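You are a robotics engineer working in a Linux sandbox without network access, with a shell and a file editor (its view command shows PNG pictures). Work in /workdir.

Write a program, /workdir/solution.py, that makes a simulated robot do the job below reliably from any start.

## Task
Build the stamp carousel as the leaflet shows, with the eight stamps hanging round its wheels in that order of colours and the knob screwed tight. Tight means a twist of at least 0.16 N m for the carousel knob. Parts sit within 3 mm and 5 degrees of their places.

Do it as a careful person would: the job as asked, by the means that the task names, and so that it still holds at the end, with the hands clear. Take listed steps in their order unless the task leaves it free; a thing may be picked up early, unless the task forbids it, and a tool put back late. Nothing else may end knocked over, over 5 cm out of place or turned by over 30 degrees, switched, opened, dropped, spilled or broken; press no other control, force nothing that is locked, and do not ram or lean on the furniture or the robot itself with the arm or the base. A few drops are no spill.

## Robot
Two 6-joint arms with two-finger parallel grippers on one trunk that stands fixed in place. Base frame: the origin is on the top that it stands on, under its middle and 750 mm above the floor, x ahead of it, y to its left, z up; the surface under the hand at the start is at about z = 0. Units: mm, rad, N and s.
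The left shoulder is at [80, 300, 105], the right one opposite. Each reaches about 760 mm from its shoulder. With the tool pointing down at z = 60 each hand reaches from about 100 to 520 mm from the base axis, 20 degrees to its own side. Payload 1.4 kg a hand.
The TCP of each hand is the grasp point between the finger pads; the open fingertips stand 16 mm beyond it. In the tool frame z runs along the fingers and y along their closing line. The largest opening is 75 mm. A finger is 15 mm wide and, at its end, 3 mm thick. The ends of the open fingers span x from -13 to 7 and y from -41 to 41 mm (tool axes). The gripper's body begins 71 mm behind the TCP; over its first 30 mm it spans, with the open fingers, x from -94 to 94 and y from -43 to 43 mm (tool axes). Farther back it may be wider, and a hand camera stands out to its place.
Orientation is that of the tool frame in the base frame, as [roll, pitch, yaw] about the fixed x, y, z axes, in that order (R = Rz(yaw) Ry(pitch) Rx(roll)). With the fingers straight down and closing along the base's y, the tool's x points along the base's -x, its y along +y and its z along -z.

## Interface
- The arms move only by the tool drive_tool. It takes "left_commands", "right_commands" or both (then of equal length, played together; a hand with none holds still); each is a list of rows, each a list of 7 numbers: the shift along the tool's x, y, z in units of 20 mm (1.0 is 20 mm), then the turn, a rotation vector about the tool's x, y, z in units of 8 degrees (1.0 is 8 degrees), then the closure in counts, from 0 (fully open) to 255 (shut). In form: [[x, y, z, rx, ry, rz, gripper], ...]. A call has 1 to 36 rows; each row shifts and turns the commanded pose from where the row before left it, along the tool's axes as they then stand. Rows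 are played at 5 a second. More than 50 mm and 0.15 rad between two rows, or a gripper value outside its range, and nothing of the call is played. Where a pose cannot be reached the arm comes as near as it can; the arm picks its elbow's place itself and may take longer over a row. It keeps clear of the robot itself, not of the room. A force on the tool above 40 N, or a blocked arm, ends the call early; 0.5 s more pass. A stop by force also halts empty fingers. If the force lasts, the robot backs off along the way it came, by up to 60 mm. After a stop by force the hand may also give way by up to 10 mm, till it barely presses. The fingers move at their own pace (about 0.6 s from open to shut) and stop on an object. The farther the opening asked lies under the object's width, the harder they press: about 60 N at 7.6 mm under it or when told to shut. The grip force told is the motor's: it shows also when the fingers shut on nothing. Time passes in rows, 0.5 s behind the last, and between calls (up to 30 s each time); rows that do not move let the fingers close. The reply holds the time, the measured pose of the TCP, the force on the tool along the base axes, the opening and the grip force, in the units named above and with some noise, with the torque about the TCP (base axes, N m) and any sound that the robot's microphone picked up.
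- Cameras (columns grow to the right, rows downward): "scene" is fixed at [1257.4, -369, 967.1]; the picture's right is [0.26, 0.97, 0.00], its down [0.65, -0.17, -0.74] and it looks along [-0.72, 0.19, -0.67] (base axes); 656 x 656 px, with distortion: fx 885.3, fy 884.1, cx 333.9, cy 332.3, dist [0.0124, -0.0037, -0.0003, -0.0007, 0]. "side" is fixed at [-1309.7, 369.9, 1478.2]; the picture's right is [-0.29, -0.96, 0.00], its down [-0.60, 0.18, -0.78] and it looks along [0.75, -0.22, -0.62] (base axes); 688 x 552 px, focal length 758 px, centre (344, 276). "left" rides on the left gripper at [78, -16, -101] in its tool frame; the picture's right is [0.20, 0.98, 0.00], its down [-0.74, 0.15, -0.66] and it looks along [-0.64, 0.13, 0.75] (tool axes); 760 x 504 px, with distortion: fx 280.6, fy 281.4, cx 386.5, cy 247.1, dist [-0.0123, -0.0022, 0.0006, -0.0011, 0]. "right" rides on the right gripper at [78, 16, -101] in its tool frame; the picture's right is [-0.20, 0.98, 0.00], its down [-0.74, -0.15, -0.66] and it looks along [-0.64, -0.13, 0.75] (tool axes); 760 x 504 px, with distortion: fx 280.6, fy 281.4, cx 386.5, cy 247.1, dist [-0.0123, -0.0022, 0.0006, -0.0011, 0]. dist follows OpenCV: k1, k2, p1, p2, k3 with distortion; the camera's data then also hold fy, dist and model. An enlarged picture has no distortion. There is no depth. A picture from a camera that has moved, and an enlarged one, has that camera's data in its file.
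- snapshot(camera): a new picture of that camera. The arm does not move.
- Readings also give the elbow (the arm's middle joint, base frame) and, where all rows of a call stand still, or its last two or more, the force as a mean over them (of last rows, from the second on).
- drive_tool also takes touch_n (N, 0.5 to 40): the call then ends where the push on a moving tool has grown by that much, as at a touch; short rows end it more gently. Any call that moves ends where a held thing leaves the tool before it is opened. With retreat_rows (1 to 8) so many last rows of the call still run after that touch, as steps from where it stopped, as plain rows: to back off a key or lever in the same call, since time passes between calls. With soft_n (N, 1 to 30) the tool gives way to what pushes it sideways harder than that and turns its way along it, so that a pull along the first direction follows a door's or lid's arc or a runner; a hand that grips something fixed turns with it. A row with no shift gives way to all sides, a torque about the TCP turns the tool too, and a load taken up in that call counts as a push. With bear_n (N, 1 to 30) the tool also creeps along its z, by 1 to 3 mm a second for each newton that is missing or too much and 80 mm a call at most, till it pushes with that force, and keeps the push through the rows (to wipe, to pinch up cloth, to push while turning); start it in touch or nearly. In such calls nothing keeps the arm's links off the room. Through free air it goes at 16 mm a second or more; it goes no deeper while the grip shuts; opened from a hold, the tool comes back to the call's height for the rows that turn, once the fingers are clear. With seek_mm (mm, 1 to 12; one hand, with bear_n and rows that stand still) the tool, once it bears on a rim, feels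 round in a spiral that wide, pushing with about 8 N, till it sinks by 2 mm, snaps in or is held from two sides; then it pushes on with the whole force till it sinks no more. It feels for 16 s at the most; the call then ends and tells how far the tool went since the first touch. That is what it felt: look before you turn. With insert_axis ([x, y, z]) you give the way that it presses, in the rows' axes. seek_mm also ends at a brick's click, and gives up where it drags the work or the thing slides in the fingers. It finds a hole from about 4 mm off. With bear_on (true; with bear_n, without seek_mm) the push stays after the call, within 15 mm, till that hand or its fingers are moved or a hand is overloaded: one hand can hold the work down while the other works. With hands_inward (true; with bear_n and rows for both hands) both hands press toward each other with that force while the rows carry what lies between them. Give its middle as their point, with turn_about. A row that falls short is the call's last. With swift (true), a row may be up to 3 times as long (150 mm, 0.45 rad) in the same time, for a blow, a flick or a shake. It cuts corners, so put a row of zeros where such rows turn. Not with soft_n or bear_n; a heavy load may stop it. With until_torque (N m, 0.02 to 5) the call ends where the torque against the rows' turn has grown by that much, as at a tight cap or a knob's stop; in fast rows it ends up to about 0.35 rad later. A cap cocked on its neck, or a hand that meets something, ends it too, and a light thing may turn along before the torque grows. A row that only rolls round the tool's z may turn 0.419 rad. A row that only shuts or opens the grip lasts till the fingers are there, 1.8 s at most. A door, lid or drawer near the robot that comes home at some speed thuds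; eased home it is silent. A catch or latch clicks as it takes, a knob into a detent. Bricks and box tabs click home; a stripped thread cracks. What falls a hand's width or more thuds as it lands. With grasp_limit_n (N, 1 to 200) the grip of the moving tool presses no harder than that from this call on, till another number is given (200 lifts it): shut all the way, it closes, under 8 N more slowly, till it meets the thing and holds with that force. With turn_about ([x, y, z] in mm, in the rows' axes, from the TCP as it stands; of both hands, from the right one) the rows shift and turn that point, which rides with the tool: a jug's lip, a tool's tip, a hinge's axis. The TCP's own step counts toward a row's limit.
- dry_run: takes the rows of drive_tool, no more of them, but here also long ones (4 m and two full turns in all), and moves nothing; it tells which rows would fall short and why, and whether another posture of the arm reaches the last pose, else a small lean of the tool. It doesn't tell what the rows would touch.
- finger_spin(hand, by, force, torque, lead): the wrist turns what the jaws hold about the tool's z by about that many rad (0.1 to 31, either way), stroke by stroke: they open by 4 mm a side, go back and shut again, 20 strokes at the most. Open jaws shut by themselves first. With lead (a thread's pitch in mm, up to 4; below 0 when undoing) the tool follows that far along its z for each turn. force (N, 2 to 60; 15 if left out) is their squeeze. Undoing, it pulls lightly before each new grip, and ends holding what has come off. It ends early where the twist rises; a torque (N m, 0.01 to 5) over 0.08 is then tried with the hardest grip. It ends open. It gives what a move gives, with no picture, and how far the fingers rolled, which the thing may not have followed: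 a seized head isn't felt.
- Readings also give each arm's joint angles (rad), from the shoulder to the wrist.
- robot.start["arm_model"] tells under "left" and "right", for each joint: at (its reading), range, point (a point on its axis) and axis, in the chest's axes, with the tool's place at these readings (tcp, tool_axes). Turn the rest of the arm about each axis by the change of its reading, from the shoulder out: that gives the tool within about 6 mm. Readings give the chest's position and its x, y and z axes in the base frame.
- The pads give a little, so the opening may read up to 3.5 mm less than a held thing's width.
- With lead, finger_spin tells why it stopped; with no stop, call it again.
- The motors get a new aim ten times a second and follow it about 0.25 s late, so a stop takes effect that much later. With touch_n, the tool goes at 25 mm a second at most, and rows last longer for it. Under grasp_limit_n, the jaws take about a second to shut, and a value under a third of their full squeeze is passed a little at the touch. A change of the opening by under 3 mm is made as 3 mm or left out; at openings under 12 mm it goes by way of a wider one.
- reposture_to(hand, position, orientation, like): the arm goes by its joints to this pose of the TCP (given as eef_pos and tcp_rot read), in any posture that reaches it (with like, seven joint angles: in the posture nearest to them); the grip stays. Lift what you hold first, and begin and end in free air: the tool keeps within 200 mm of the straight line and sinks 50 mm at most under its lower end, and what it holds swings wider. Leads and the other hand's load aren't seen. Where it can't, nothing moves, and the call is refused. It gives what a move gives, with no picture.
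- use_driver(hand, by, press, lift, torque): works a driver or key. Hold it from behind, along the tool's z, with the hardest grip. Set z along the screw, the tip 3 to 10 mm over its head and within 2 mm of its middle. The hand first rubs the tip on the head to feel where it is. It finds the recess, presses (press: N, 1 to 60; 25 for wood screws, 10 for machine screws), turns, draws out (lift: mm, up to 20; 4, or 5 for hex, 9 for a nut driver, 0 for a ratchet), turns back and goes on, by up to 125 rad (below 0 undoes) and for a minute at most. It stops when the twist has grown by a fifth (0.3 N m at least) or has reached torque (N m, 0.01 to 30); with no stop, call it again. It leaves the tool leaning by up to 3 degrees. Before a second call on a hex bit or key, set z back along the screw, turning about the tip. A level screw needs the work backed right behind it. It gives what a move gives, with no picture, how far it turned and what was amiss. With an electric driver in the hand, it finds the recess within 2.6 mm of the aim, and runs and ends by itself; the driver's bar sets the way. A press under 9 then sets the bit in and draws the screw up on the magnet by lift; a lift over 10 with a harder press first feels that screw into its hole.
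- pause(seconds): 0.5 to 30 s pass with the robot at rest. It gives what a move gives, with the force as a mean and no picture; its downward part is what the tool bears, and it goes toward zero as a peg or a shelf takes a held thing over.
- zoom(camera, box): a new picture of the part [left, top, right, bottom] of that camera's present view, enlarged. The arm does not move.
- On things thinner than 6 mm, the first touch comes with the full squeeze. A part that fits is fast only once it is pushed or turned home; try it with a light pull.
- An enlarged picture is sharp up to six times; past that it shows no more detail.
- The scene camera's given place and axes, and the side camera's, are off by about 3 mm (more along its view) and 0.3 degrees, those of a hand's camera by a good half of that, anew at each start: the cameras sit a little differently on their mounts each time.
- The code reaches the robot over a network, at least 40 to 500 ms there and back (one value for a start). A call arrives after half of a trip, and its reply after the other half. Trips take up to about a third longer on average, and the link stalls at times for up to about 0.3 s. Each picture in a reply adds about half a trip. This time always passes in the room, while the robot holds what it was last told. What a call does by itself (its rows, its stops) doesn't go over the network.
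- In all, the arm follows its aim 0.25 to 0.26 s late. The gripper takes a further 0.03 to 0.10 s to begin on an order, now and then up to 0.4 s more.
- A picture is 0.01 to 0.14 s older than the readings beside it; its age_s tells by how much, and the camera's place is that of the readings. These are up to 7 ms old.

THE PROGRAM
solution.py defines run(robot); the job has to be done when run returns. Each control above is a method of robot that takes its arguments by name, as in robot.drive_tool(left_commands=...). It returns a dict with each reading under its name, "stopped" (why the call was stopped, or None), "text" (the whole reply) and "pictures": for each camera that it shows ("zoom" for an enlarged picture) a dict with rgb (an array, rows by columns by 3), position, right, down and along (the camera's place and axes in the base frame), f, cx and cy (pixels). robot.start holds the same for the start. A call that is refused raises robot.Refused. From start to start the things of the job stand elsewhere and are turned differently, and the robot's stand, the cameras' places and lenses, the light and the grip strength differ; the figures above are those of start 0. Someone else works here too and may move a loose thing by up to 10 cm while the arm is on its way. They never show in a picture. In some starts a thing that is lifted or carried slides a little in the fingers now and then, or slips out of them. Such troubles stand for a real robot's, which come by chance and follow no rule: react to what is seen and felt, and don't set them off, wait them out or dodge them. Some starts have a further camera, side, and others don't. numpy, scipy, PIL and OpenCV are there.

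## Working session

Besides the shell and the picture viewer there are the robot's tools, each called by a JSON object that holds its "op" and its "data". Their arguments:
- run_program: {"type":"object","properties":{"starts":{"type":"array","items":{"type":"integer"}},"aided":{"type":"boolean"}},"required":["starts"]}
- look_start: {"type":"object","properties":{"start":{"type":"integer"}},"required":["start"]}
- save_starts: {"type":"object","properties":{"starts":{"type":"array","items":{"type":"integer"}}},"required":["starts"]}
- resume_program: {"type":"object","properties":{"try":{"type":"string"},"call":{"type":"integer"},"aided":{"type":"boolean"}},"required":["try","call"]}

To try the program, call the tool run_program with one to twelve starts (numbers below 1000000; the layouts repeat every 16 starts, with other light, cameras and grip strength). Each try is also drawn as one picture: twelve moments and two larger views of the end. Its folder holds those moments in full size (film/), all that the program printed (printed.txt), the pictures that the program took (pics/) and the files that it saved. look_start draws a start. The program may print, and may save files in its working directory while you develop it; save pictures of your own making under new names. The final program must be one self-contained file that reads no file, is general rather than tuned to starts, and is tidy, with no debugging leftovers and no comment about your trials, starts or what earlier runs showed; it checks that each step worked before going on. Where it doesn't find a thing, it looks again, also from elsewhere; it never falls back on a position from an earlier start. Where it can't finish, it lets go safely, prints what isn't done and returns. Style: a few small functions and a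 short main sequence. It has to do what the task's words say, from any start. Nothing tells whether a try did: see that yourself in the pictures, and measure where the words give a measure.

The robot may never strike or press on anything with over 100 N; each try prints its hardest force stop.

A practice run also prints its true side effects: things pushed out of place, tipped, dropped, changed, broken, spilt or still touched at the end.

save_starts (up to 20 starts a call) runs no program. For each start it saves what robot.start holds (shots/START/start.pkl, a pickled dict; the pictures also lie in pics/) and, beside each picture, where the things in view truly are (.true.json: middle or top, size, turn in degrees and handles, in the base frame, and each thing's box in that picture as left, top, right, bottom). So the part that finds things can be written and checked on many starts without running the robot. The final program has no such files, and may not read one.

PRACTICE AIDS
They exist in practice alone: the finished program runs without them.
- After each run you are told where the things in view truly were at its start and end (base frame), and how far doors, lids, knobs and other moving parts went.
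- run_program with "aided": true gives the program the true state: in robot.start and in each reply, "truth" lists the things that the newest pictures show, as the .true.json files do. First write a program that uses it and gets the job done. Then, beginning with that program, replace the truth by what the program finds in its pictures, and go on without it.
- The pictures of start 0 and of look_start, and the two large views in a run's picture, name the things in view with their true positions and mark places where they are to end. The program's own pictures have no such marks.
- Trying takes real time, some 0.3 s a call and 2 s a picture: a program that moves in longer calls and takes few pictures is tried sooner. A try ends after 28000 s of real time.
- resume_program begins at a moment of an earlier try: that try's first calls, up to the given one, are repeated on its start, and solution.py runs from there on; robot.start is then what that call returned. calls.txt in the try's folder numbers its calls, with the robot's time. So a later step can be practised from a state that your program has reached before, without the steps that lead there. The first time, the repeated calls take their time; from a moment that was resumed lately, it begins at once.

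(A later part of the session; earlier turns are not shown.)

```bash
cd /workdir && cat src/80_act.py src/99_debug.py; grep -n -v "# DEBUG" src/[1-8]*.py src/90*.py | awk -F: '{l=$0; sub(/^[^:]*:[^:]*:/,"",l); if (length(l)>120) print $1":"$2, length(l)}' | tr '\n' ' '
```

```text
# ---------------------------------------------------------------- handling the parts

def draw_near(cell, grasp, part):
    """Brings the open hand to where its approach begins, and looks."""
    arm = grasp.arm
    arm.opening = grasp.opening()
    travel(cell, arm, arm.joints(backed(grasp.pose(part), grasp.stand_off())))
    spot(cell, arm, part, 6)


def take(cell, grasp, part):
    """Brings the fingers round the part, looking on the way, and shuts them."""
    arm = grasp.arm
    arm.glide(backed(grasp.pose(part), 0.8 * grasp.stand_off()))
    with arm.way_out(arm.goal, opening=grasp.opening()):
        arm.creep(backed(grasp.pose(part), 32), step=14, tolerance=3)
        spot(cell, arm, part, 2.5)
        arm.creep(grasp.pose(part), step=6, tolerance=1)
        spot(cell, arm, part, 1.5)
        if norm((grasp.pose(part) - arm.pose())[:3, 3]) > 1.6:
            arm.creep(grasp.pose(part), tolerance=1)
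        arm.grip(0, grasp.hold.squeeze)
        debug("gripped", arm.name, arm.gap, grasp.width(), arm.reply[arm.name + "_gripper_force"], "off", apply(inv(arm.pose()), grasp.pose(part)[:3, 3]))  # DEBUG
        if not -5 < arm.gap - grasp.width() < 2.5:
            raise Trouble("the fingers did not shut on the part")
    held = part.moved(inv(arm.pose()))
    arm.held, arm.grasp = held.moved(frame(p=-held.at(grasp.hold.height)[1] * Y)), grasp


def can_take(cell, grasp, part):
    """Whether the robot's own check lets the arm go to the part and lift it."""
    arm, pose = grasp.arm, grasp.pose(part)
    stops = [arm.joints(p, -0.02) for p in (backed(pose, grasp.stand_off()), backed(pose, -3), grasp.lifts(pose, part)[-1])]
    return all(q is not None for q in stops) and arm.can_pass(Space(cell, arm).route(stops[0], grasp.opening()) + stops[1:])


def pick(cell, grasp, part):
    """Whether the part is lifted: the grasp may turn out not to suit it, or may only drag it clear."""
    arm, other = grasp.arm, grasp.arm.other
    if min(gap_between(arm.balls(arm.joints(pose), OPEN), other.balls(other.q, OPEN)) for pose, _, _ in grasp.stops(part)) < 70:
        travel(cell, other, other.away)
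    if not can_take(cell, grasp, part):
        return False
    axis = part.pose[:3, 2]
    draw_near(cell, grasp, part)
    if (axis @ part.pose[:3, 2] < 0.9 or pick_cost(Space(cell, arm, [part]), grasp, part) > grasp.cost + 20
            or not can_take(cell, grasp, part)):
        return False
    take(cell, grasp, part)
    for pose, step in zip(grasp.lifts(arm.goal, part), (4, 7, 15)):
        arm.glide(pose, step=step)
    if grasp.hold.by_rim:
        part.pose = shifted(let_go(arm).pose, -3 * Z)
        arm.glide(backed(arm.goal, 50))
        return False
    cell.loose.remove(part)
    cell.taken.append(part)
    look_at_load(cell, arm)
    return True


def post_watch(cell, arm):
    """Brings the other arm back to its perch."""
    if abs(arm.other.aim - arm.other.perch).max() > 0.01:
        travel(cell, arm, arm.perch)
        travel(cell, arm.other, arm.other.perch)


def let_go(arm, spare=10):
    arm.grip(arm.grasp.width() + spare)
    part, arm.held = arm.load()[0], None
    return part


def hand_over(cell, giver, place):
    """Passes the held part to the other arm, which takes it the way it has to be fitted."""
    travel(cell, giver, giver.perch)
    plan = handover_plan(cell, giver.grasp, giver.load()[0], place)
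    if not plan:
        raise Trouble("no way to hand the part over")
    _, shown, taking = plan
    travel(cell, giver, giver.joints(giver.grasp.pose(shown)))
    look_at_load(cell, giver)
    part = giver.load()[0]
    draw_near(cell, taking, part)
    take(cell, taking, part)
    let_go(giver)
    giver.glide(backed(giver.goal, 60))
    taking.arm.glide(backed(taking.arm.goal, 30))
    travel(cell, giver, giver.perch)
    look_at_load(cell, taking.arm)
    return taking.arm


def turn_at(arm, place):
    """How the held part is best turned at its place."""
    if not (plan := place.plan(arm.grasp, arm.held)):
        raise Trouble("the part's place is out of reach")
    return plan[1]


def thread(cell, arm, place):
    """Puts the held part over the rod's threaded end, from where it slides down by itself."""
    turn = turn_at(arm, place)

    def over(height):
        return spun(place.at(ROD_TOP + height), turn) @ inv(arm.held.pose)

    travel(cell, arm, arm.joints(over(25)))
    with arm.way_out(over(25)):
        for look in range(14):
            measure(cell, arm, place.at(ROD_TOP)[:3, 3], 1.5 if look else 4)
            *aside, height = apply(inv(place.at(ROD_TOP)), arm.load()[0].at(0))
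            debug("over the rod", np.array([*aside, height]), (inv(place.at(0)) @ arm.load()[0].pose)[:2, 2] / DEG)  # DEBUG
            if height < -5 and norm(aside) < 2.5:
                held, part = arm.held, let_go(arm, 4)
                arm.grip(0)
                if arm.gap < arm.grasp.width() - 5:
                    break
                debug("STUCK on the rod", arm.gap)  # DEBUG
                arm.held = held
                arm.glide(over(0))
            elif height < 8 and norm(aside) < (min(1.1 + 0.15 * look, 1.8) if height > -2 else 2.5):
                arm.creep(over(-8), step=3, tolerance=9, gain=np.array([0.8, 0.8, 0.3]))
            else:
                arm.creep(over(4), step=5, tolerance=0.7)
        else:
            raise Trouble("the part does not go over the rod")
    arm.grip(arm.grasp.opening())
    return replace(part, pose=spun(place.seat(), bearing((inv(place.seat()) @ part.pose)[:, 0])))


def hang(cell, arm, place):
    """Slides the held stamp into its slot and lowers it into the seat."""
    turn = turn_at(arm, place)

    def at(out, up):
        return spun(place.at(out, up), turn) @ inv(arm.held.pose)

    travel(cell, arm, arm.joints(at(50, 15)))
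    with arm.way_out(at(50, 13)):
        for out, reach in ((29, 4), (19, 1.5)):
            measure(cell, arm, place.at(0, 46)[:3, 3], reach)
            debug("before the slot", apply(inv(place.seat()), arm.load()[0].at(40)) - 40 * Z)  # DEBUG
            arm.creep(at(out, 8), step=5, tolerance=0.8)
        arm.creep(at(10, 8), step=4, tolerance=9)
        for _ in range(3):
            arm.creep(at(0, 7), step=3.5, tolerance=1.5, gain=0.5)
            measure(cell, arm, place.at(0, 46)[:3, 3])
            out, aside, _ = apply(inv(place.seat()), arm.load()[0].at(40))
            debug("in the slot", out, aside, _ - 40, arm.miss())  # DEBUG
            if -3.5 < out < 1.5 and abs(aside) < 3:
                break
        else:
            raise Trouble("the stamp did not go into its slot")
        arm.creep(at(0, 2), step=3, tolerance=2, gain=0.5)
    return replace(let_go(arm), pose=place.seat())


def put_down(cell, arm):
    """Puts the held part back as it was, or stands it where a stamp was taken from, and lets go."""
    space, options, last = Space(cell, arm), [], cell.taken[-1]
    rests = [(frame(p=[*p.middle()[:2], p.floor()]), p.floor()) for p in cell.taken if p.shape in (STAMP, last.shape)]
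    for (rest, floor), turn in product([(last.pose, last.floor()), *rests], np.arange(0, 360, 20) * DEG):
        pose = spun(rest, turn) @ inv(arm.held.pose)
        stops = [(shifted(pose, 30 * Z), arm.gap, arm.held), *((backed(pose, way), arm.grasp.opening(), None) for way in (0, 50))]
        options.append((space.cost(stops, floor), pose))
    if not (best := cheapest(options)):
        raise Trouble("no place to put the part down")
    travel(cell, arm, arm.joints(shifted(best[1], 30 * Z)))
    arm.creep(shifted(best[1], -3 * Z), tolerance=9, gain=np.array([0.8, 0.8, 0.3]))
    cell.loose.append(let_go(arm))
    arm.glide(backed(arm.goal, 50))
    travel(cell, arm, arm.perch)


def fetch(cell, places):
    """Picks up the handiest of the loose parts that have a place under their name; returns the arm that holds it."""
    cell.refused = []
    for _ in range(30):
        wanted = [part for part in cell.loose if part.name in places]
        plan = cheapest((*plan, part) for part in wanted if (plan := plan_for(cell, part, places[part.name])))
        if not plan:
            raise Trouble(f"{', '.join(places)}: not to be {'reached' if wanted else 'seen'}")
        _, grasp, part = plan
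        debug("plan", part.name, plan[0], grasp.arm.name, (grasp.hold.height, grasp.hold.width), grasp.tilt / DEG, grasp.turn / DEG, grasp.cramped)  # DEBUG
        if pick(cell, grasp, part):
            post_watch(cell, grasp.arm)
            return grasp.arm
        debug("REFUSED")  # DEBUG
        cell.refused.append(grasp.pose(part))
        travel(cell, grasp.arm, grasp.arm.perch)
        post_watch(cell, grasp.arm)
    raise Trouble("no grasp suits the part")
import pickle, time, os
np.set_printoptions(precision=2, suppress=True, linewidth=170)
_LOG = []


def debug(*a, quiet=False):
    with open("debug.txt", "a") as f:
        print(*[round(float(x), 2) if isinstance(x, (float, np.floating)) else x for x in a], file=f)


def draw(view, parts, name=None, in_front=(), im=None, col=(255, 0, 255)):
    if im is None:
        im = view.rgb[..., ::-1].copy()
        im[~view.mask] = im[~view.mask] * 0.8 + [40, 0, 0]
    for part in parts:
        for u in view.px(view.outline(part, [*parts, *in_front], 5)[0]) if part else ():
            cv2.circle(im, tuple(int(x * 16) for x in u), 12, col, -1, cv2.LINE_AA, 4)
    if name:
        os.makedirs("dbg", exist_ok=True)
        _LOG.append(name)
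        cv2.imwrite(f"dbg/{len(_LOG):03d}_{name.replace(' ', '_')}.jpg", im)
    return im


def near_foot(reply):
    """The truth of what is on or near the carousel."""
    ts = reply.get("truth") or []
    foot = [t for t in ts if "foot" in t["name"]]
    return " ".join(f"{t['name'].split()[0]}{[int(v) for v in t['centre']]}t{t.get('tilt')}y{t['yaw']:.0f}" for t in ts if foot and norm(np.subtract(t["centre"], foot[0]["centre"])[:2]) < 110 and "board" not in t["name"])


class Counted:
    """The robot, with its calls counted and its newest truth kept."""

    def __init__(self, robot, first=0):
        self.robot, self.start, self.calls, self.last = robot, robot.start, first, robot.start
        self.Refused = robot.Refused

    def __getattr__(self, name):
        def call(**kw):
            self.calls += 1
            reply = getattr(self.robot, name)(**kw)
            if reply.get("pictures"):
                self.last = reply
            if name == "drive_tool":
                for line in reply["text"].splitlines():
                    if "sound" in line or "heard" in line or "microphone" in line:
                        debug("SOUND", self.calls, line)
            return reply
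        return call


def save_state(cell, tag):
    robot = cell.arms[0].robot
    shapes = {id(globals()[n]): n for n in ("FOOT", "TUBE", "STAMP", "KNOB", "LARGE_WHEEL", "SMALL_WHEEL")}
    enc = lambda p: p and (shapes[id(p.shape)], p.pose, p.name, p.colour)
    arms = [{**{k: v for k, v in vars(a).items() if k not in ("robot", "other", "held", "grasp", "reply", "lens")}, "held": enc(a.held),
             "lens": {k: v for k, v in a.lens.items() if k != "rgb"},
             "grasp": a.grasp and (vars(a.grasp.hold), a.grasp.tilt, a.grasp.turn, a.grasp.cramped)} for a in cell.arms]
    pickle.dump((arms, [enc(p) for p in cell.built], [enc(p) for p in cell.loose], cell.visited, [enc(p) for p in cell.taken], {n: (s.wheel.name, s.slot) for n, s in cell.slots.items()}), open(f"state_{tag}.pkl", "wb"))
    debug("=== state", tag, "call", getattr(robot, "calls", None), "time", cell.arms[0].reply["time"], cell.arms[1].reply["time"], "real", round(time.time() - _T0))


def load_state(robot, path):
    arms, built, loose, visited, *more = pickle.load(open(path, "rb"))
    dec = lambda e: e and Part(globals()[e[0]], e[1], e[2] or globals()[e[0]].name, e[3])
    cell = Cell.__new__(Cell)
    cell.arms, cell.built, cell.loose, cell.visited = [Arm.__new__(Arm) for a in arms], [dec(e) for e in built], [dec(e) for e in loose], visited
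    cell.taken, cell.survey_turns = [dec(e) for e in more[0]] if more else [], cycle((0.2, -0.2, 0.1, -0.1, 0))
    cell.refused = []
    cell.slots = {n: InSlot(cell, cell.fitted(w)[0], k) for n, (w, k) in more[1].items()} if more else {}
    for a, d, o in zip(cell.arms, arms, cell.arms[::-1]):
        a.lead, a.adrift = np.zeros(6), False
        vars(a).update(d, robot=robot, other=o, held=dec(d["held"]), grasp=d["grasp"] and Grasp(a, Hold(**d["grasp"][0]) if type(d["grasp"][0]) is dict else Hold(*d["grasp"][0]), *d["grasp"][1:]), reply={"time": 0})
    return cell


_T0 = time.time()
src/20_body.py:82 121 src/30_shapes.py:56 123 src/30_shapes.py:96 126 src/30_shapes.py:102 124 src/30_shapes.py:103 125 src/40_vision.py:45 126 src/40_vision.py:116 125 src/40_vision.py:123 123 src/40_vision.py:180 125 src/45_find.py:55 125 src/45_find.py:68 122 src/45_find.py:76 125 src/45_find.py:122 127 src/50_arm.py:6 121 src/50_arm.py:91 122 src/50_arm.py:123 121 src/50_arm.py:191 131 src/60_plan.py:52 139 src/60_plan.py:89 133 src/60_plan.py:138 125 src/60_plan.py:247 123 src/60_plan.py:248 138 src/60_plan.py:293 128 src/70_see.py:79 121 src/70_see.py:173 126 src/80_act.py:33 124 src/80_act.py:34 124 src/80_act.py:40 128 src/80_act.py:166 130 src/85_knob.py:8 123 src/90_main.py:4 122 
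```

```bash
cd /workdir && cat src/30_shapes.py src/45_find.py
```

```text
# ---------------------------------------------------------------- the parts

@dataclass(frozen=True)
class Hold:
    """Where the fingers can take a part."""
    height: float
    width: float
    on_pads: tuple = (0, 0, 8)      # where the part's axis then lies in the tool frame
    spare: float = 16               # how much wider the fingers open for it
    squeeze: float = 25             # N
    by_rim: bool = False            # they close along the axis: enough to drag a part clear, not to carry it


class Shape:
    """A solid of revolution about z, given by its profile [radius, height] from the bottom up."""

    def __init__(self, name, profile, solids, holds=(), rings=(), rests=(), slots=0):
        self.name, self.profile = name, np.array(profile, float)
        self.solids = solids        # cylinders (radius, bottom, top) that enclose it
        self.holds = holds          # the first is for fitting it, the others for handing it over
        self.rings = rings          # further circles that show: bores and changes of colour
        self.radius, self.height = self.profile.max(0)
        self.rests = [(0, self.height / 2), *rests]     # (tilt, height of its middle) at rest
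        self.slots = slots
        self.sketches = {}

    def hides(self, points, eye):
        """Which points the shape hides from the eye, both in its own frame."""
        far = norm(points, axis=1).max(initial=0) + self.radius
        samples = points[:, None] + unit(eye - points)[:, None] * np.geomspace(0.5, far, 40)[:, None]
        heights = self.profile[:, 1] + 1e-4 * np.arange(len(self.profile))
        walls = [np.interp(samples[..., 2] + d, heights, self.profile[:, 0], left=0, right=0) for d in (-0.05, 0.05)]
        return (norm(samples[..., :2], axis=2) + 0.06 < np.minimum(*walls)).any(1)

    def contour(self, eye, step, with_slots=True):
        """Points and tangents of the edges seen from the eye."""
        corners = np.vstack([[0, 0], self.profile, [0, self.height]])
        walls, azimuth, distance = np.diff(corners, axis=0), bearing(eye), norm(eye[:2])
        with_slots = with_slots and self.slots
        edges = [self.slotted_rim(step)] if with_slots else []
        for i, (r, h) in enumerate([*self.profile, *self.rings]):
            a = np.linspace(0, 2 * np.pi, int(np.clip(2 * np.pi * r / step, 8, 120)), endpoint=False)
            if i < len(self.profile):
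                facing = [dh * (distance * np.cos(a) - r) > dr * (eye[2] - h) for dr, dh in walls[i:i + 2]]
                a = a[facing[0] != facing[1]]
            if with_slots and r == self.radius:
                a = a[(abs(np.sin((a + azimuth) * self.slots / 2)) * 2 * r / self.slots > 11) & (h == 0)]
            c, s = np.cos(a + azimuth), np.sin(a + azimuth)
            edges.append((np.c_[r * c, r * s, h + 0 * a], np.c_[-s, c, 0 * a]))
        for (r, h), (dr, dh) in zip(corners, walls):
            cosine = (r + dr / dh * (eye[2] - h)) / (distance + 1e-6) if dh > 0 else 2
            if abs(cosine) < 1:
                n = int(np.clip(np.hypot(dr, dh) / step, 1, 60))
                for out in (level(azimuth + np.arccos(cosine)), level(azimuth - np.arccos(cosine))):
                    wall = out * dr + dh * Z
                    edges.append((out * r + h * Z + (np.arange(n)[:, None] + 0.5) / n * wall, np.tile(unit(wall), (n, 1))))
        points, tangents = (np.vstack(e) for e in zip(*edges))
        seen = ~self.hides(points, eye)
        return points[seen], tangents[seen]

    def slotted_rim(self, step):
        R = self.radius
        half = np.r_[R - 18 + 6.5 * np.exp(1j * np.linspace(np.pi, 0.93, 8)), R - 8 + 5.2j,
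                     R * np.exp(1j * np.linspace(np.arcsin(10.25 / R), np.pi / self.slots, 14))]
        length = np.r_[0, np.cumsum(abs(np.diff(half)) * np.where(np.arange(len(half) - 1) < 9, 1.8, 1))]
        u = np.arange(0.5, length[-1], max(step, 1.5))
        p = np.interp(u, length, half)
        t = np.interp(u + 0.01, length, half) - p
        turns = np.exp(2j * np.pi * np.arange(self.slots) / self.slots)[:, None]
        p, t = ((np.r_[w, w.conj()] * turns).ravel() for w in (p, t / abs(t)))
        return np.c_[p.real, p.imag, np.full(len(p), DISC)], np.c_[t.real, t.imag, np.zeros(len(t))]

    def sketch(self, eye):
        """A coarse contour about the shape's middle, kept for each angle of view."""
        polar = round(np.arccos(eye[2] / norm(eye)) / 0.07)
        if polar not in self.sketches:
            middle = self.height / 2 * Z
            points, tangents = self.contour(middle + rot(0.07 * polar * Y) @ (350 * Z), 3 + self.radius / 12, False)
            self.sketches[polar] = points - middle, tangents
        turn = rot(bearing(eye) * Z).T
        return [v @ turn for v in self.sketches[polar]]


def wheel_shape(name, radius, slots):
    return Shape(name, [(radius, 0), (radius, DISC), (12, DISC), (12, 22)], [(radius, 0, DISC), (12, DISC, 22)],
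                 [Hold(17, 24)], rings=[(12, DISC), (4.3, 22)], slots=slots)


DISC = 4
ROD_TOP = 182
FOOT = Shape("foot", [(60, 0), (60, 10), (4, 16), (4, 171), (2.8, 172), (2.8, 180.5), (2, ROD_TOP)],
             [(60, 0, 16), (4, 16, ROD_TOP)], rings=[(4, 16)])
TUBE = Shape("tube", [(9, 0), (9, 55)], [(9, 0, 55)], [Hold(45, 18), Hold(10, 18, (0, 0, 11))],
             rings=[(4.3, 0), (4.3, 55)], rests=[(90 * DEG, 9)])
LARGE_WHEEL, SMALL_WHEEL = wheel_shape("large wheel", 70, 5), wheel_shape("small wheel", 56, 3)
STAMP = Shape("stamp", [(13, 0), (13, 2.2), (15, 2.2), (15, 15.2), (4.5, 19.3), (4.5, 44.7), (12, 51.7), (12, 64), (6.9, 69)],
              [(15, 0, 17), (4.5, 17, 48), (12, 48, 69)],
              [Hold(59, 24), Hold(9, 30), Hold(28, 9, (0, 0, 11)), Hold(9, 18, (-3, 0, 22), squeeze=9, by_rim=True)],
              rings=[(4.5, 44.7)], rests=[(93.5 * DEG, 13.8)])
KNOB = Shape("knob", [(7.8, 0), (7.8, 8.2), (14, 8.2), (14, 20.3), (8.5, 24)], [(7.8, 0, 8.2), (14, 8.2, 24)],
             [Hold(16, 28), Hold(2.5, 15.6, (3, 0, 12), spare=8)], rests=[(180 * DEG, 12), (90 * DEG, 14)])
COLOURS = {"black": (0.39, 0.4, 0.36), "blue": (0.49, 0.81, 1.41), "green": (0.49, 1.4, 0.73), "orange": (1.89, 0.97, 0.31),
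           "purple": (0.98, 0.68, 1.32), "red": (1.77, 0.52, 0.41), "white": (1.9, 1.83, 1.69), "yellow": (1.79, 1.46, 0.25)}


@dataclass(eq=False)
class Part:
    shape: Shape
    pose: np.ndarray
    name: str = ""
    colour: np.ndarray = None
    score: float = 0

    def at(self, height):
        return self.pose[:3, 3] + height * self.pose[:3, 2]

    def middle(self):
        return self.at(self.shape.height / 2)

    def upright(self):
        return self.pose[2, 2] > 0.9

    def lying(self):
        return abs(self.pose[2, 2]) < 0.7

    def floor(self):
        """The height of what it rests on."""
        return self.middle()[2] - min(self.shape.rests, key=lambda rest: abs(np.cos(rest[0]) - self.pose[2, 2]))[1]

    def cylinders(self):
        return [cylinder(self.pose, *solid) for solid in self.shape.solids]

    def balls(self):
        """Balls that roughly fill it."""
        rows = []
        for radius, bottom, top in self.shape.solids:
            if radius > 20:
                rows += [[*(radius - 5) * level(a)[:2], top / 2, 5] for a in np.arange(24) * np.pi / 12]
            else:
                rows += [[0, 0, h, radius] for h in np.linspace(bottom + radius / 2, top - radius / 2, 4)]
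        return placed(self.pose, np.array(rows))

    def hides(self, points, eye):
        """Which points lie behind its cylinders."""
        local = apply(inv(self.pose), points)
        ray = apply(inv(self.pose), eye) - local
        nearest = -(local[:, :2] * ray[:, :2]).sum(1) / (ray[:, :2] ** 2).sum(1)
        behind = np.zeros(len(points), bool)
        for radius, *ends in self.shape.solids:
            enter, leave = np.sort([(h - local[:, 2]) / (ray[:, 2] + 1e-9) for h in ends], axis=0).clip(0.004, 1)
            t = nearest.clip(enter, leave)[:, None]
            behind |= (leave > enter) & (norm((local + t * ray)[:, :2], axis=1) < radius)
        return behind

    def spine(self):
        return self.at(np.linspace(0, self.shape.height, 7)[:, None])

    def moved(self, motion):
        return Part(self.shape, motion @ self.pose, self.name, self.colour, self.score)

    def turned(self, angle):
        return Part(self.shape, spun(self.pose, angle), self.name, self.colour, self.score)

    def flipped(self):
        return self.moved(twist(np.r_[0, 0, 0, np.pi * (Z if self.lying() else X)], self.middle()))

    def box(self, margin):
        """The corners of a box round it."""
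        r = self.shape.radius + margin
        return apply(self.pose, list(product((-r, r), (-r, r), (-margin, self.shape.height + margin))))
# ---------------------------------------------------------------- finding things

STEP, TILE = 4, 15
GRID = np.stack(np.meshgrid(np.arange(-60, 780, STEP), np.arange(-570, 570, STEP), [4], indexing="ij"), -1)[:, :, 0]


def resting(shape, rest, place, yaw):
    """A part at rest on a surface at the place; yaw is where its top points if it lies."""
    R = rot(yaw * Z) @ rot(rest[0] * Y)
    return Part(shape, frame(R, place + rest[1] * Z - shape.height / 2 * R[:, 2]))


def scan(view, shape, rest, blur=2.5):
    """For each place of GRID: how well the shape at rest fits there (NaN if out of view), and at which yaw."""
    lying = abs(np.sin(rest[0])) > 0.5
    yaws = np.arange(0, 180 if shape is TUBE else 360, 15) * DEG if lying else [0.0]
    middles = GRID + rest[1] * Z
    seen = view.sees(middles) & (norm(middles - view.eye(), axis=2) < 750)
    fits, turns = np.full(seen.shape, np.nan), np.zeros(seen.shape)
    for i, j in product(*(range(0, n, TILE) for n in seen.shape)):
        tile = np.s_[i:i + TILE, j:j + TILE]
        places = middles[tile][seen[tile]]
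        if len(places):
            centre, scores = places.mean(0), []
            for yaw in yaws:
                R = rot(yaw * Z) @ rot(rest[0] * Y)
                points, tangents = shape.sketch((view.eye() - centre) @ R)
                scores.append(view.scores(centre + points @ R.T, tangents @ R.T, (places - centre)[:, None], blur))
            fits[tile][seen[tile]], turns[tile][seen[tile]] = np.max(scores, 0), np.take(yaws, np.argmax(scores, 0))
    tone = view.tone_at(shape, GRID + (10 if shape is FOOT else rest[1]) * Z)
    if shape is KNOB:
        tone *= 1 - np.mean([view.tone_at(shape, middles + 32 * level(a)) for a in np.arange(8) * np.pi / 4], 0)
    return fits * (0.3 + 0.7 * maximum_filter(tone, 3)), turns


def peaks(fits, count):
    fits = np.nan_to_num(fits)
    cells = np.argwhere((fits == maximum_filter(fits, 7)) & (fits > 0.05))
    return sorted(map(tuple, cells), key=lambda c: -fits[c])[:count]


def fit_foot(view, foot):
    """Fits the foot in a view whose camera may be off by several degrees."""
    for sigma in ([10, 10, 10, 0.05, 0.05, 0], [3, 3, 3, 0.02, 0.02, 0]):
        foot = fit(view, foot, spread(sigma))
    return foot


def find_foot(view):
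    """The best fit of the foot anywhere in a view that is not calibrated yet."""
    told, guesses = view.pose, []
    for error in np.arange(-7.5, 8, 2.5) * DEG:
        view.pose = told @ frame(rot(error * X))
        fits = scan(view, FOOT, FOOT.rests[0], 3)[0]
        guesses += [(fits[c], resting(FOOT, FOOT.rests[0], GRID[c], 0).moved(told @ inv(view.pose))) for c in peaks(fits, 2)]
    view.pose = told
    found = [fit_foot(view, foot) for _, foot in sorted(guesses, key=lambda g: -g[0])[:6]]
    for foot in found:
        foot.score *= looks_right(view, foot)
    return max(found, key=lambda foot: foot.score, default=None)


def looks_right(view, part):
    """From 0 to 1: whether the part has its tone and, if it is all black, stands out from what is around it."""
    solid = part.cylinders()[-1:] if part.shape.slots else part.cylinders()[:1 if part.shape is FOOT else 2]
    inside, near, far = (view.silhouette(solid, margin) & view.mask for margin in (-2, 2, 6))
    share = [view.tone(part.shape)[region].sum(dtype=float) / (region.sum() + 1) for region in (inside, far & ~near)]
    return np.clip(0.3 + 1.4 * share[0] if part.shape is STAMP or part.shape.slots else 0.4 + share[0] - share[1], 0.3, 1)


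def turned_to_fit(view, wheel):
    """The wheel turned so that its slots lie on the picture's."""
    yaws = np.arange(-180, 180, 2 * wheel.shape.slots) * DEG / wheel.shape.slots
    turned = [wheel.turned(yaw) for yaw in yaws]
    points, tangents = wheel.shape.slotted_rim(1.5)
    return max(turned, key=lambda w: view.scores(apply(w.pose, points), tangents @ w.pose[:3, :3].T, np.zeros((1, 1, 3)), 2))


def rest_doubt(part, reach):
    """How far a part that stands or lies on a level surface may be off."""
    lean = 0.07 if part.lying() else 0.004
    return spread([reach] * 3 + [lean, lean, 0.02 * bool(part.shape.slots)], part.pose[:3, :3])


def fit_resting(view, guess):
    """Fits a part at rest, and rates the fit."""
    part = fit(view, guess, rest_doubt(guess, 4))
    if guess.shape.slots:
        part = fit(view, turned_to_fit(view, part), rest_doubt(part, 1))
    in_sight = view.sees(part.spine()).mean()
    part.score *= looks_right(view, part) * min(1, in_sight + 0.3)
    return part


def guesses(views, shape, rest, count):
    """The likeliest places of a shape at this rest, as two views agree on them."""
    fits, turns = np.nan_to_num(np.array([scan(view, shape, rest) for view in views])).swapaxes(0, 1)
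    agreed = cv2.GaussianBlur(np.sort(maximum_filter(fits, (1, 3, 3)), 0)[-2:].mean(0), (0, 0), 1)
    found = []
    for i, j in peaks(agreed, count):
        yaw = turns[fits[:, i, j].argmax(), i, j]
        ends = (0, np.pi) if 1 < rest[0] < 2 and shape is not TUBE else (0,)
        found += [resting(shape, rest, GRID[i, j], yaw + end) for end in ends]
    return found


def confirm(views, guess):
    """The guess placed and rated by the nearest views that show it, and its fits in those that agree."""
    seeing = sorted((v for v in views if v.sees(guess.middle())), key=lambda v: norm(guess.middle() - v.eye()))
    fits = sorted(((fit_resting(v, guess), v) for v in seeing[:4]), key=lambda pair: -pair[0].score)
    if not fits:
        return guess, []
    best = fits[0][0]
    score = 0.6 * best.score + 0.4 * (fits[1][0].score if len(fits) > 1 else 0.4)
    fits = [(part, view) for part, view in fits if part.score >= 0.7 * best.score]
    weights, places = [np.diag([0.01, 0.01, 1])], [guess.middle()]
    for part, view in fits:
        ray = unit(part.middle() - view.eye())
        weights.append(np.eye(3) - 0.97 * np.outer(ray, ray))
        places.append(part.middle())
    middle = np.linalg.solve(sum(weights), sum(w @ p for w, p in zip(weights, places)))
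    colour = np.median([view.colour(part.at(59), 6) / (view.colour(part.at(30), 2).mean() + 1) for part, view in fits], axis=0)
    return Part(guess.shape, shifted(best.pose, middle - best.middle()), guess.shape.name, colour, score), fits


def find_parts(views, shape, count, known):
    """Up to count parts of the shape besides the known ones; they are then covered in the views."""
    found, doubtful = [], []

    def apart(part):
        inside = gaps_to(np.r_[part.middle(), 0][None], np.vstack([p.cylinders() for p in known])).min() < 3
        return not inside and all(norm(part.middle() - p.middle()) > 22 for p in found)

    def accept(candidates, least):
        for part, fits in sorted(candidates, key=lambda c: -c[0].score):
            if len(found) < count and part.score > least and apart(part):
                found.append(part)
                for fitted, view in fits:
                    view.cover(fitted.cylinders())

    for rest in shape.rests:
        if len(found) < count:
            candidates = [confirm(views, g) for g in guesses(views, shape, rest, count - len(found) + 5)]
            debug("candidates", shape.height, rest, np.array([c[0].score for c in candidates]))  # DEBUG
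            accept(candidates, 0.94 if shape is KNOB else 0.8)
            doubtful += candidates
    accept(doubtful, 0.6)
    return found


def name_stamps(stamps, names):
    """Gives each stamp the one of these colours that its head has, judged against its wooden neck."""
    misfit = np.log([s.colour + 0.05 for s in stamps])[:, None] - np.log([np.add(COLOURS[n], 0.05) for n in names])
    misfit -= 0.5 * misfit.mean(2, keepdims=True)
    for i, j in zip(*linear_sum_assignment((misfit ** 2).sum(2))):
        stamps[i].name = names[j]
```

```bash
cd /workdir && cat src/40_vision.py; cat dev/ed.py build.py
```

```text
# ---------------------------------------------------------------- pictures

BLUR = 0.5          # by about so many pixels blur makes a dark part look thinner
TRUST = 0.3         # neighbouring edge points err alike, so each counts for less than one


def camera_pose(picture):
    return frame(rot(rotvec(np.array([picture["right"], picture["down"], picture["along"]]).T)), picture["position"])


class View:
    """A picture with its camera. It is masked where the hand shows, and the other arm if that is nearer than depth."""

    def __init__(self, picture, pose, own_balls, other_balls, depth):
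        self.rgb, self.pose = picture["rgb"], pose
        self.f, self.centre = picture["f"], np.array([picture["cx"], picture["cy"]])
        self.size = np.array(self.rgb.shape[1::-1])
        self.image = np.sqrt(self.rgb.astype(np.float32) + 6) * 16
        self.fields, self.tones = {}, []
        balls = np.vstack([own_balls, other_balls[self.depth(other_balls[:, :3]) < depth]])
        self.mask = ~self.silhouette([[*ball[:3], *unit(ball[:3] - self.eye()), ball[3], 0] for ball in balls], 0.7)

    def silhouette(self, cylinders, margin=0):
        image = np.zeros(self.rgb.shape[:2], np.uint8)
        circle = np.array([level(a) for a in np.arange(12) * np.pi / 6])
        for *values, radius, half in cylinders:
            centre, axis = np.reshape(values, (2, 3))
            across = unit(np.cross(axis, self.pose[:3, 1] + 0.01))
            rim = centre + (radius + margin) * circle @ [across, np.cross(axis, across), axis]
            ends = np.vstack([rim - (half + margin) * axis, rim + (half + margin) * axis])
            if self.depth(ends).min() > 15:
                cv2.fillConvexPoly(image, cv2.convexHull(self.px(ends).astype(np.int32)), 1)
        return image > 0

    def cover(self, cylinders):
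        """Leaves what these cylinders hide out of all further searches."""
        self.mask, self.fields = self.mask & ~self.silhouette(cylinders, 1), {}

    def tone(self, shape):
        """For each pixel, from 0 to 1: whether it is wooden (for a stamp) or black (for the other parts)."""
        if not self.tones:
            smooth = cv2.blur(self.rgb, (3, 3)).astype(np.float32) + 4
            red, green, blue = np.moveaxis(smooth, 2, 0)
            grey = smooth.max(2)
            around = cv2.dilate(cv2.resize(grey, None, fx=1 / 12, fy=1 / 12, interpolation=cv2.INTER_AREA), np.ones((15, 15)))
            around = cv2.resize(cv2.blur(around, (5, 5)), tuple(self.size))
            wooden = 5 * np.minimum(red - blue, 4 * (red - green)) / red - 0.4
            black = 2.8 - 4 * (2 * grey - smooth.min(2)) / around
            self.tones = [tone.clip(0, 1).astype(np.float16) for tone in (black, wooden)]
        return self.tones[shape is STAMP]

    def tone_at(self, shape, points):
        x, y = np.moveaxis(self.px(points).clip(0, self.size - 1).astype(int), -1, 0)
        return self.tone(shape)[y, x].astype(np.float32)

    def eye(self):
        return self.pose[:3, 3]

    def depth(self, points):
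        return (points - self.eye()) @ self.pose[:3, 2]

    def px(self, points):
        local = (np.asarray(points, float) - self.eye()) @ self.pose[:3, :3]
        return self.f * local[..., :2] / np.maximum(local[..., 2:], 1) + self.centre

    def sees(self, points):
        u = self.px(points)
        inside = ((u > 3) & (u < self.size - 4)).all(-1)
        u = np.where(inside[..., None], u, 0).astype(int)
        return inside & self.mask[u[..., 1], u[..., 0]]

    def normals(self, points, tangents):
        t = unit(self.px(points + 0.01 * tangents) - self.px(points) + 1e-12)
        return np.c_[t[:, 1], -t[:, 0]]

    def field(self, blur):
        """The edges as pairs of bytes: vectors of a strength up to 100, at twice their normal's angle."""
        if blur not in self.fields:
            smooth = cv2.GaussianBlur(self.image, (0, 0), 1.0)
            gx, gy = cv2.Sobel(smooth, -1, 1, 0) / 8, cv2.Sobel(smooth, -1, 0, 1) / 8
            xx, yy, xy = ((a * b).sum(2) for a, b in ((gx, gx), (gy, gy), (gx, gy)))
            z = np.dstack([xx - yy, 2 * xy]) * (self.mask / (xx + yy + 20))[..., None]
            z = cv2.GaussianBlur(z, (0, 0), blur) * max(1, blur / 1.5)
            z[[0, -1]] = z[:, [0, -1]] = 0
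            self.fields[blur] = np.rint(100 * z).clip(-127, 127).astype(np.int8).view(np.int16).ravel()
        return self.fields[blur]

    def scores(self, points, tangents, shifts, blur):
        """How well a contour fits the edges, for each of many small shifts (of all its points, or of each)."""
        n = self.normals(points, tangents)
        K = (np.array([[self.f, 0, self.centre[0] + 0.5], [0, self.f, self.centre[1] + 0.5], [0, 0, 1]])
             @ self.pose[:3, :3].T).astype(np.float32)
        here, there = (points - self.eye()).astype(np.float32) @ K.T, shifts.astype(np.float32) @ K.T
        x, y, depth = (here[:, i] + there[..., i] for i in range(3))
        x, y = (np.clip(u / np.maximum(depth, 1), 0, size - 1).astype(np.int32) for u, size in zip((x, y), self.size))
        wanted = np.c_[n[:, 0] ** 2 - n[:, 1] ** 2, 2 * n[:, 0] * n[:, 1]].astype(np.float32).ravel()
        return self.field(blur).take(y * int(self.size[0]) + x).view(np.int8) @ wanted / (100 * len(n))

    def outline(self, part, others, step_px):
        """The part's edges that neither itself, the others nor the robot hide."""
        eye = apply(inv(part.pose), self.eye())
        points, tangents = part.shape.contour(eye, step_px * norm(eye) / self.f)
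        points, tangents = apply(part.pose, points), tangents @ part.pose[:3, :3].T
        seen = self.sees(points)
        for other in others:
            if other is not part and seen.any():
                seen[seen] = ~other.hides(points[seen], self.eye())
        return points[seen], tangents[seen]

    def edges(self, pixels, normals, reach):
        """For each pixel, the way along its normal to the likeliest edge, and that edge's weight."""
        way = np.arange(-reach - 3, reach + 3.01, 0.5)
        rows = []
        for aside in (-1.5, 0, 1.5):
            u = (pixels + aside * normals[:, ::-1] * [-1, 1])[:, None] + normals[:, None] * way[:, None]
            rows.append(cv2.remap(self.image, u.astype(np.float32), None, cv2.INTER_LINEAR, borderMode=cv2.BORDER_REPLICATE))
        slope = 2 * norm(gaussian_filter1d(sum(rows) / 3, 1.6, axis=1, order=1), axis=2)
        askew = norm(gaussian_filter1d(rows[2] - rows[0], 1.6, axis=1), axis=2)[:, 6:-6] / 2
        a, b, c, way = slope[:, 5:-7], slope[:, 6:-6], slope[:, 7:-5], way[6:-6]
        merit = np.sqrt(b) * np.exp(-0.7 * (way / reach) ** 2) * ((b >= a) & (b >= c) & (b > 1.5) & (b > askew))
        best = np.arange(len(pixels)), merit.argmax(1)
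        a, b, c = a[best], b[best], c[best]
        return way[best[1]] + 0.25 * (a - c) / np.minimum(a - 2 * b + c, -1e-6), (merit[best] > 0) * b ** 2 / (b ** 2 + 16)

    def colour(self, point, radius):
        x, y = self.px(point).clip(0, self.size - 1).astype(int)
        r = max(1, int(radius * self.f / max(self.depth(point), 30)))
        return np.median(self.rgb[max(y - r, 0):y + r + 1, max(x - r, 0):x + r + 1].reshape(-1, 3), axis=0)


def spread(sigma, axes=np.eye(3)):
    """Three shifts and three turns along the axes, as the columns of a matrix: how far a pose may be off."""
    return np.kron(np.eye(2), axes) * np.maximum(sigma, 1e-6)


@dataclass(eq=False)
class Freedom:
    """How some parts may be off together, in all views or in one: about a centre, by the columns of the doubt."""
    parts: list
    centre: np.ndarray
    doubt: np.ndarray
    view: View = None
    x = np.zeros(6)

    def moves(self, part, view):
        return part in self.parts and self.view in (None, view)


class Fit:
    """Lays the outlines of parts on the edges in pictures, as far as their freedoms allow."""

    def __init__(self, parts):
        self.parts, self.freedoms, self.hits = list(parts), [], {}

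    def free(self, *args):
        freedom = Freedom(*args)
        self.freedoms = sorted([*self.freedoms, freedom], key=lambda f: (f.view is not None, len(f.parts)))
        return freedom

    def motion(self, part, view=None, first=0):
        motion = np.eye(4)
        for freedom in self.freedoms[first:]:
            if freedom.moves(part, view):
                motion = twist(freedom.x, freedom.centre) @ motion
        return motion

    def placed(self, part, view=None):
        return part.moved(self.motion(part, view))

    def pivot(self, freedom, view):
        return apply(self.motion(freedom.parts[0], view, self.freedoms.index(freedom)), freedom.centre)

    def outlines(self, view, parts, step_px):
        """For each of the parts, its edges in the view."""
        placed_now = {part: self.placed(part, view) for part in self.parts}
        return [view.outline(placed_now[part], placed_now.values(), step_px) for part in parts]

    def search(self, freedom, *views):
        """Sets a freedom roughly, within twice its doubt."""
        draws = np.random.default_rng(0).uniform(-2, 2, (2500 if np.sum(norm(freedom.doubt, axis=0) > 1e-5) > 1 else 100, 6))
        draws[0] = 0
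        for blur, width in ((5, 1), (3, 0.35), (1.5, 0.12)):
            x, scores, count = width * draws @ freedom.doubt.T, 0, 0
            for view in views:
                points, tangents = (np.vstack(e) for e in zip(*self.outlines(view, freedom.parts, 7)))
                if len(points) >= 10:
                    some = slice(None, None, len(points) // 300 + 1)
                    shifts = x[:, None, :3] + np.cross(x[:, None, 3:], points[some] - self.pivot(freedom, view))
                    scores += len(points) * view.scores(points[some], tangents[some], shifts, blur)
                    count += len(points)
            freedom.x = freedom.x + x[np.argmax(scores / max(count, 1) - 0.002 * width ** 2 * (draws ** 2).sum(1))]

    def equations(self, view, part, points, tangents, reach):
        """For each point: how the freedoms move it across its edge, how a wider part does, its misfit and weight."""
        pixels, normals = view.px(points), view.normals(points, tangents)
        pixel = norm(points - view.eye(), axis=1).mean() / view.f
        slack = 1 + 0.15 / pixel
        G = np.stack([((view.px(points + 0.01 * e) - pixels) * normals).sum(1) * 100 for e in (X, Y, Z)], 1) / slack
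        J = [f.moves(part, view) * np.c_[G, np.cross(points - self.pivot(f, view), G)] @ f.doubt for f in self.freedoms]
        pose = self.placed(part, view).pose
        outward = unit(apply(inv(pose), points) * [1, 1, 0] + 1e-9) @ pose[:3, :3].T
        way, weight = view.edges(pixels, normals, reach * slack)
        return np.hstack(J), np.hypot(0.15, BLUR * pixel) * (G * outward).sum(1, keepdims=True), way / slack, weight

    def align(self, views):
        """Sets all freedoms finely. A part may look a little wider than it is, so widths say little about depth."""
        for reach in (5, 3, 2, 2):
            blocks = {(view, part): self.equations(view, part, *edges, reach) for view in views
                      for part, edges in zip(self.parts, self.outlines(view, self.parts, 4)) if len(edges[0]) > 3}
            if not blocks:
                return
            J, wider, way, weight = zip(*blocks.values())
            J, way, weight = np.c_[np.vstack(J), block_diag(*wider)], np.concatenate(way), np.concatenate(weight)
            x = np.r_[np.ravel([np.linalg.solve(f.doubt, f.x) for f in self.freedoms]), np.zeros(len(blocks))]
            step = 0 * x
            for scale in np.maximum(reach / np.array([1.5, 2, 3, 3]), 1.2):
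                w = TRUST * weight / (1 + ((way - J @ step) / scale) ** 2) ** 2
                step = np.linalg.solve(J.T @ (J * w[:, None]) + np.eye(len(x)), J.T @ (w * way) - x)
            for i, freedom in enumerate(self.freedoms):
                freedom.x = freedom.x + freedom.doubt @ step[6 * i:6 * i + 6]
        hits = (abs(way - J @ step) < 1) & (weight > 0.2)
        self.hits = dict(zip(blocks, np.split(hits, np.cumsum([len(w) for w in wider]))))

    def share(self, parts, view=None):
        """The share of these parts' outline that lies on edges, in one view or in all."""
        hits = np.concatenate([[], *(h for (v, p), h in self.hits.items() if p in parts and view in (None, v))])
        return hits.sum() / max(len(hits), 16)


def fit(view, part, doubt, centre=None):
    """The part moved onto its outline in the view, with the share of the outline that fits as its score."""
    fitting = Fit([part])
    fitting.search(fitting.free([part], part.middle() if centre is None else centre, doubt), view)
    fitting.align([view])
    found = fitting.placed(part)
    found.score = fitting.share([part])
    return found
def edit(p, *pairs):
    p='/workdir/src/'+p; s=open(p).read()
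    for a,b in pairs:
        if isinstance(a,tuple): i=s.index(a[0]); a=s[i:s.index(a[1],i+1) if a[1] else None]
        assert s.count(a)==1,(p,a[:60],s.count(a))
        s=s.replace(a,b)
    open(p,'w').write(s)
import glob,sys,re
final='final' in sys.argv
main=[a for a in sys.argv[1:] if a.endswith('.py')]
parts=[open(f).read().rstrip('\n') for f in sorted(glob.glob('/workdir/src/*.py')) if not(final and 'debug' in f)]
parts+=[open(f).read() for f in main]
s='\n\n\n'.join(parts)+'\n'
if final: s=''.join(l for l in s.splitlines(True) if '# DEBUG' not in l)
open('/workdir/solution.py','w').write(s)
print(len(s.splitlines()),'lines')
```

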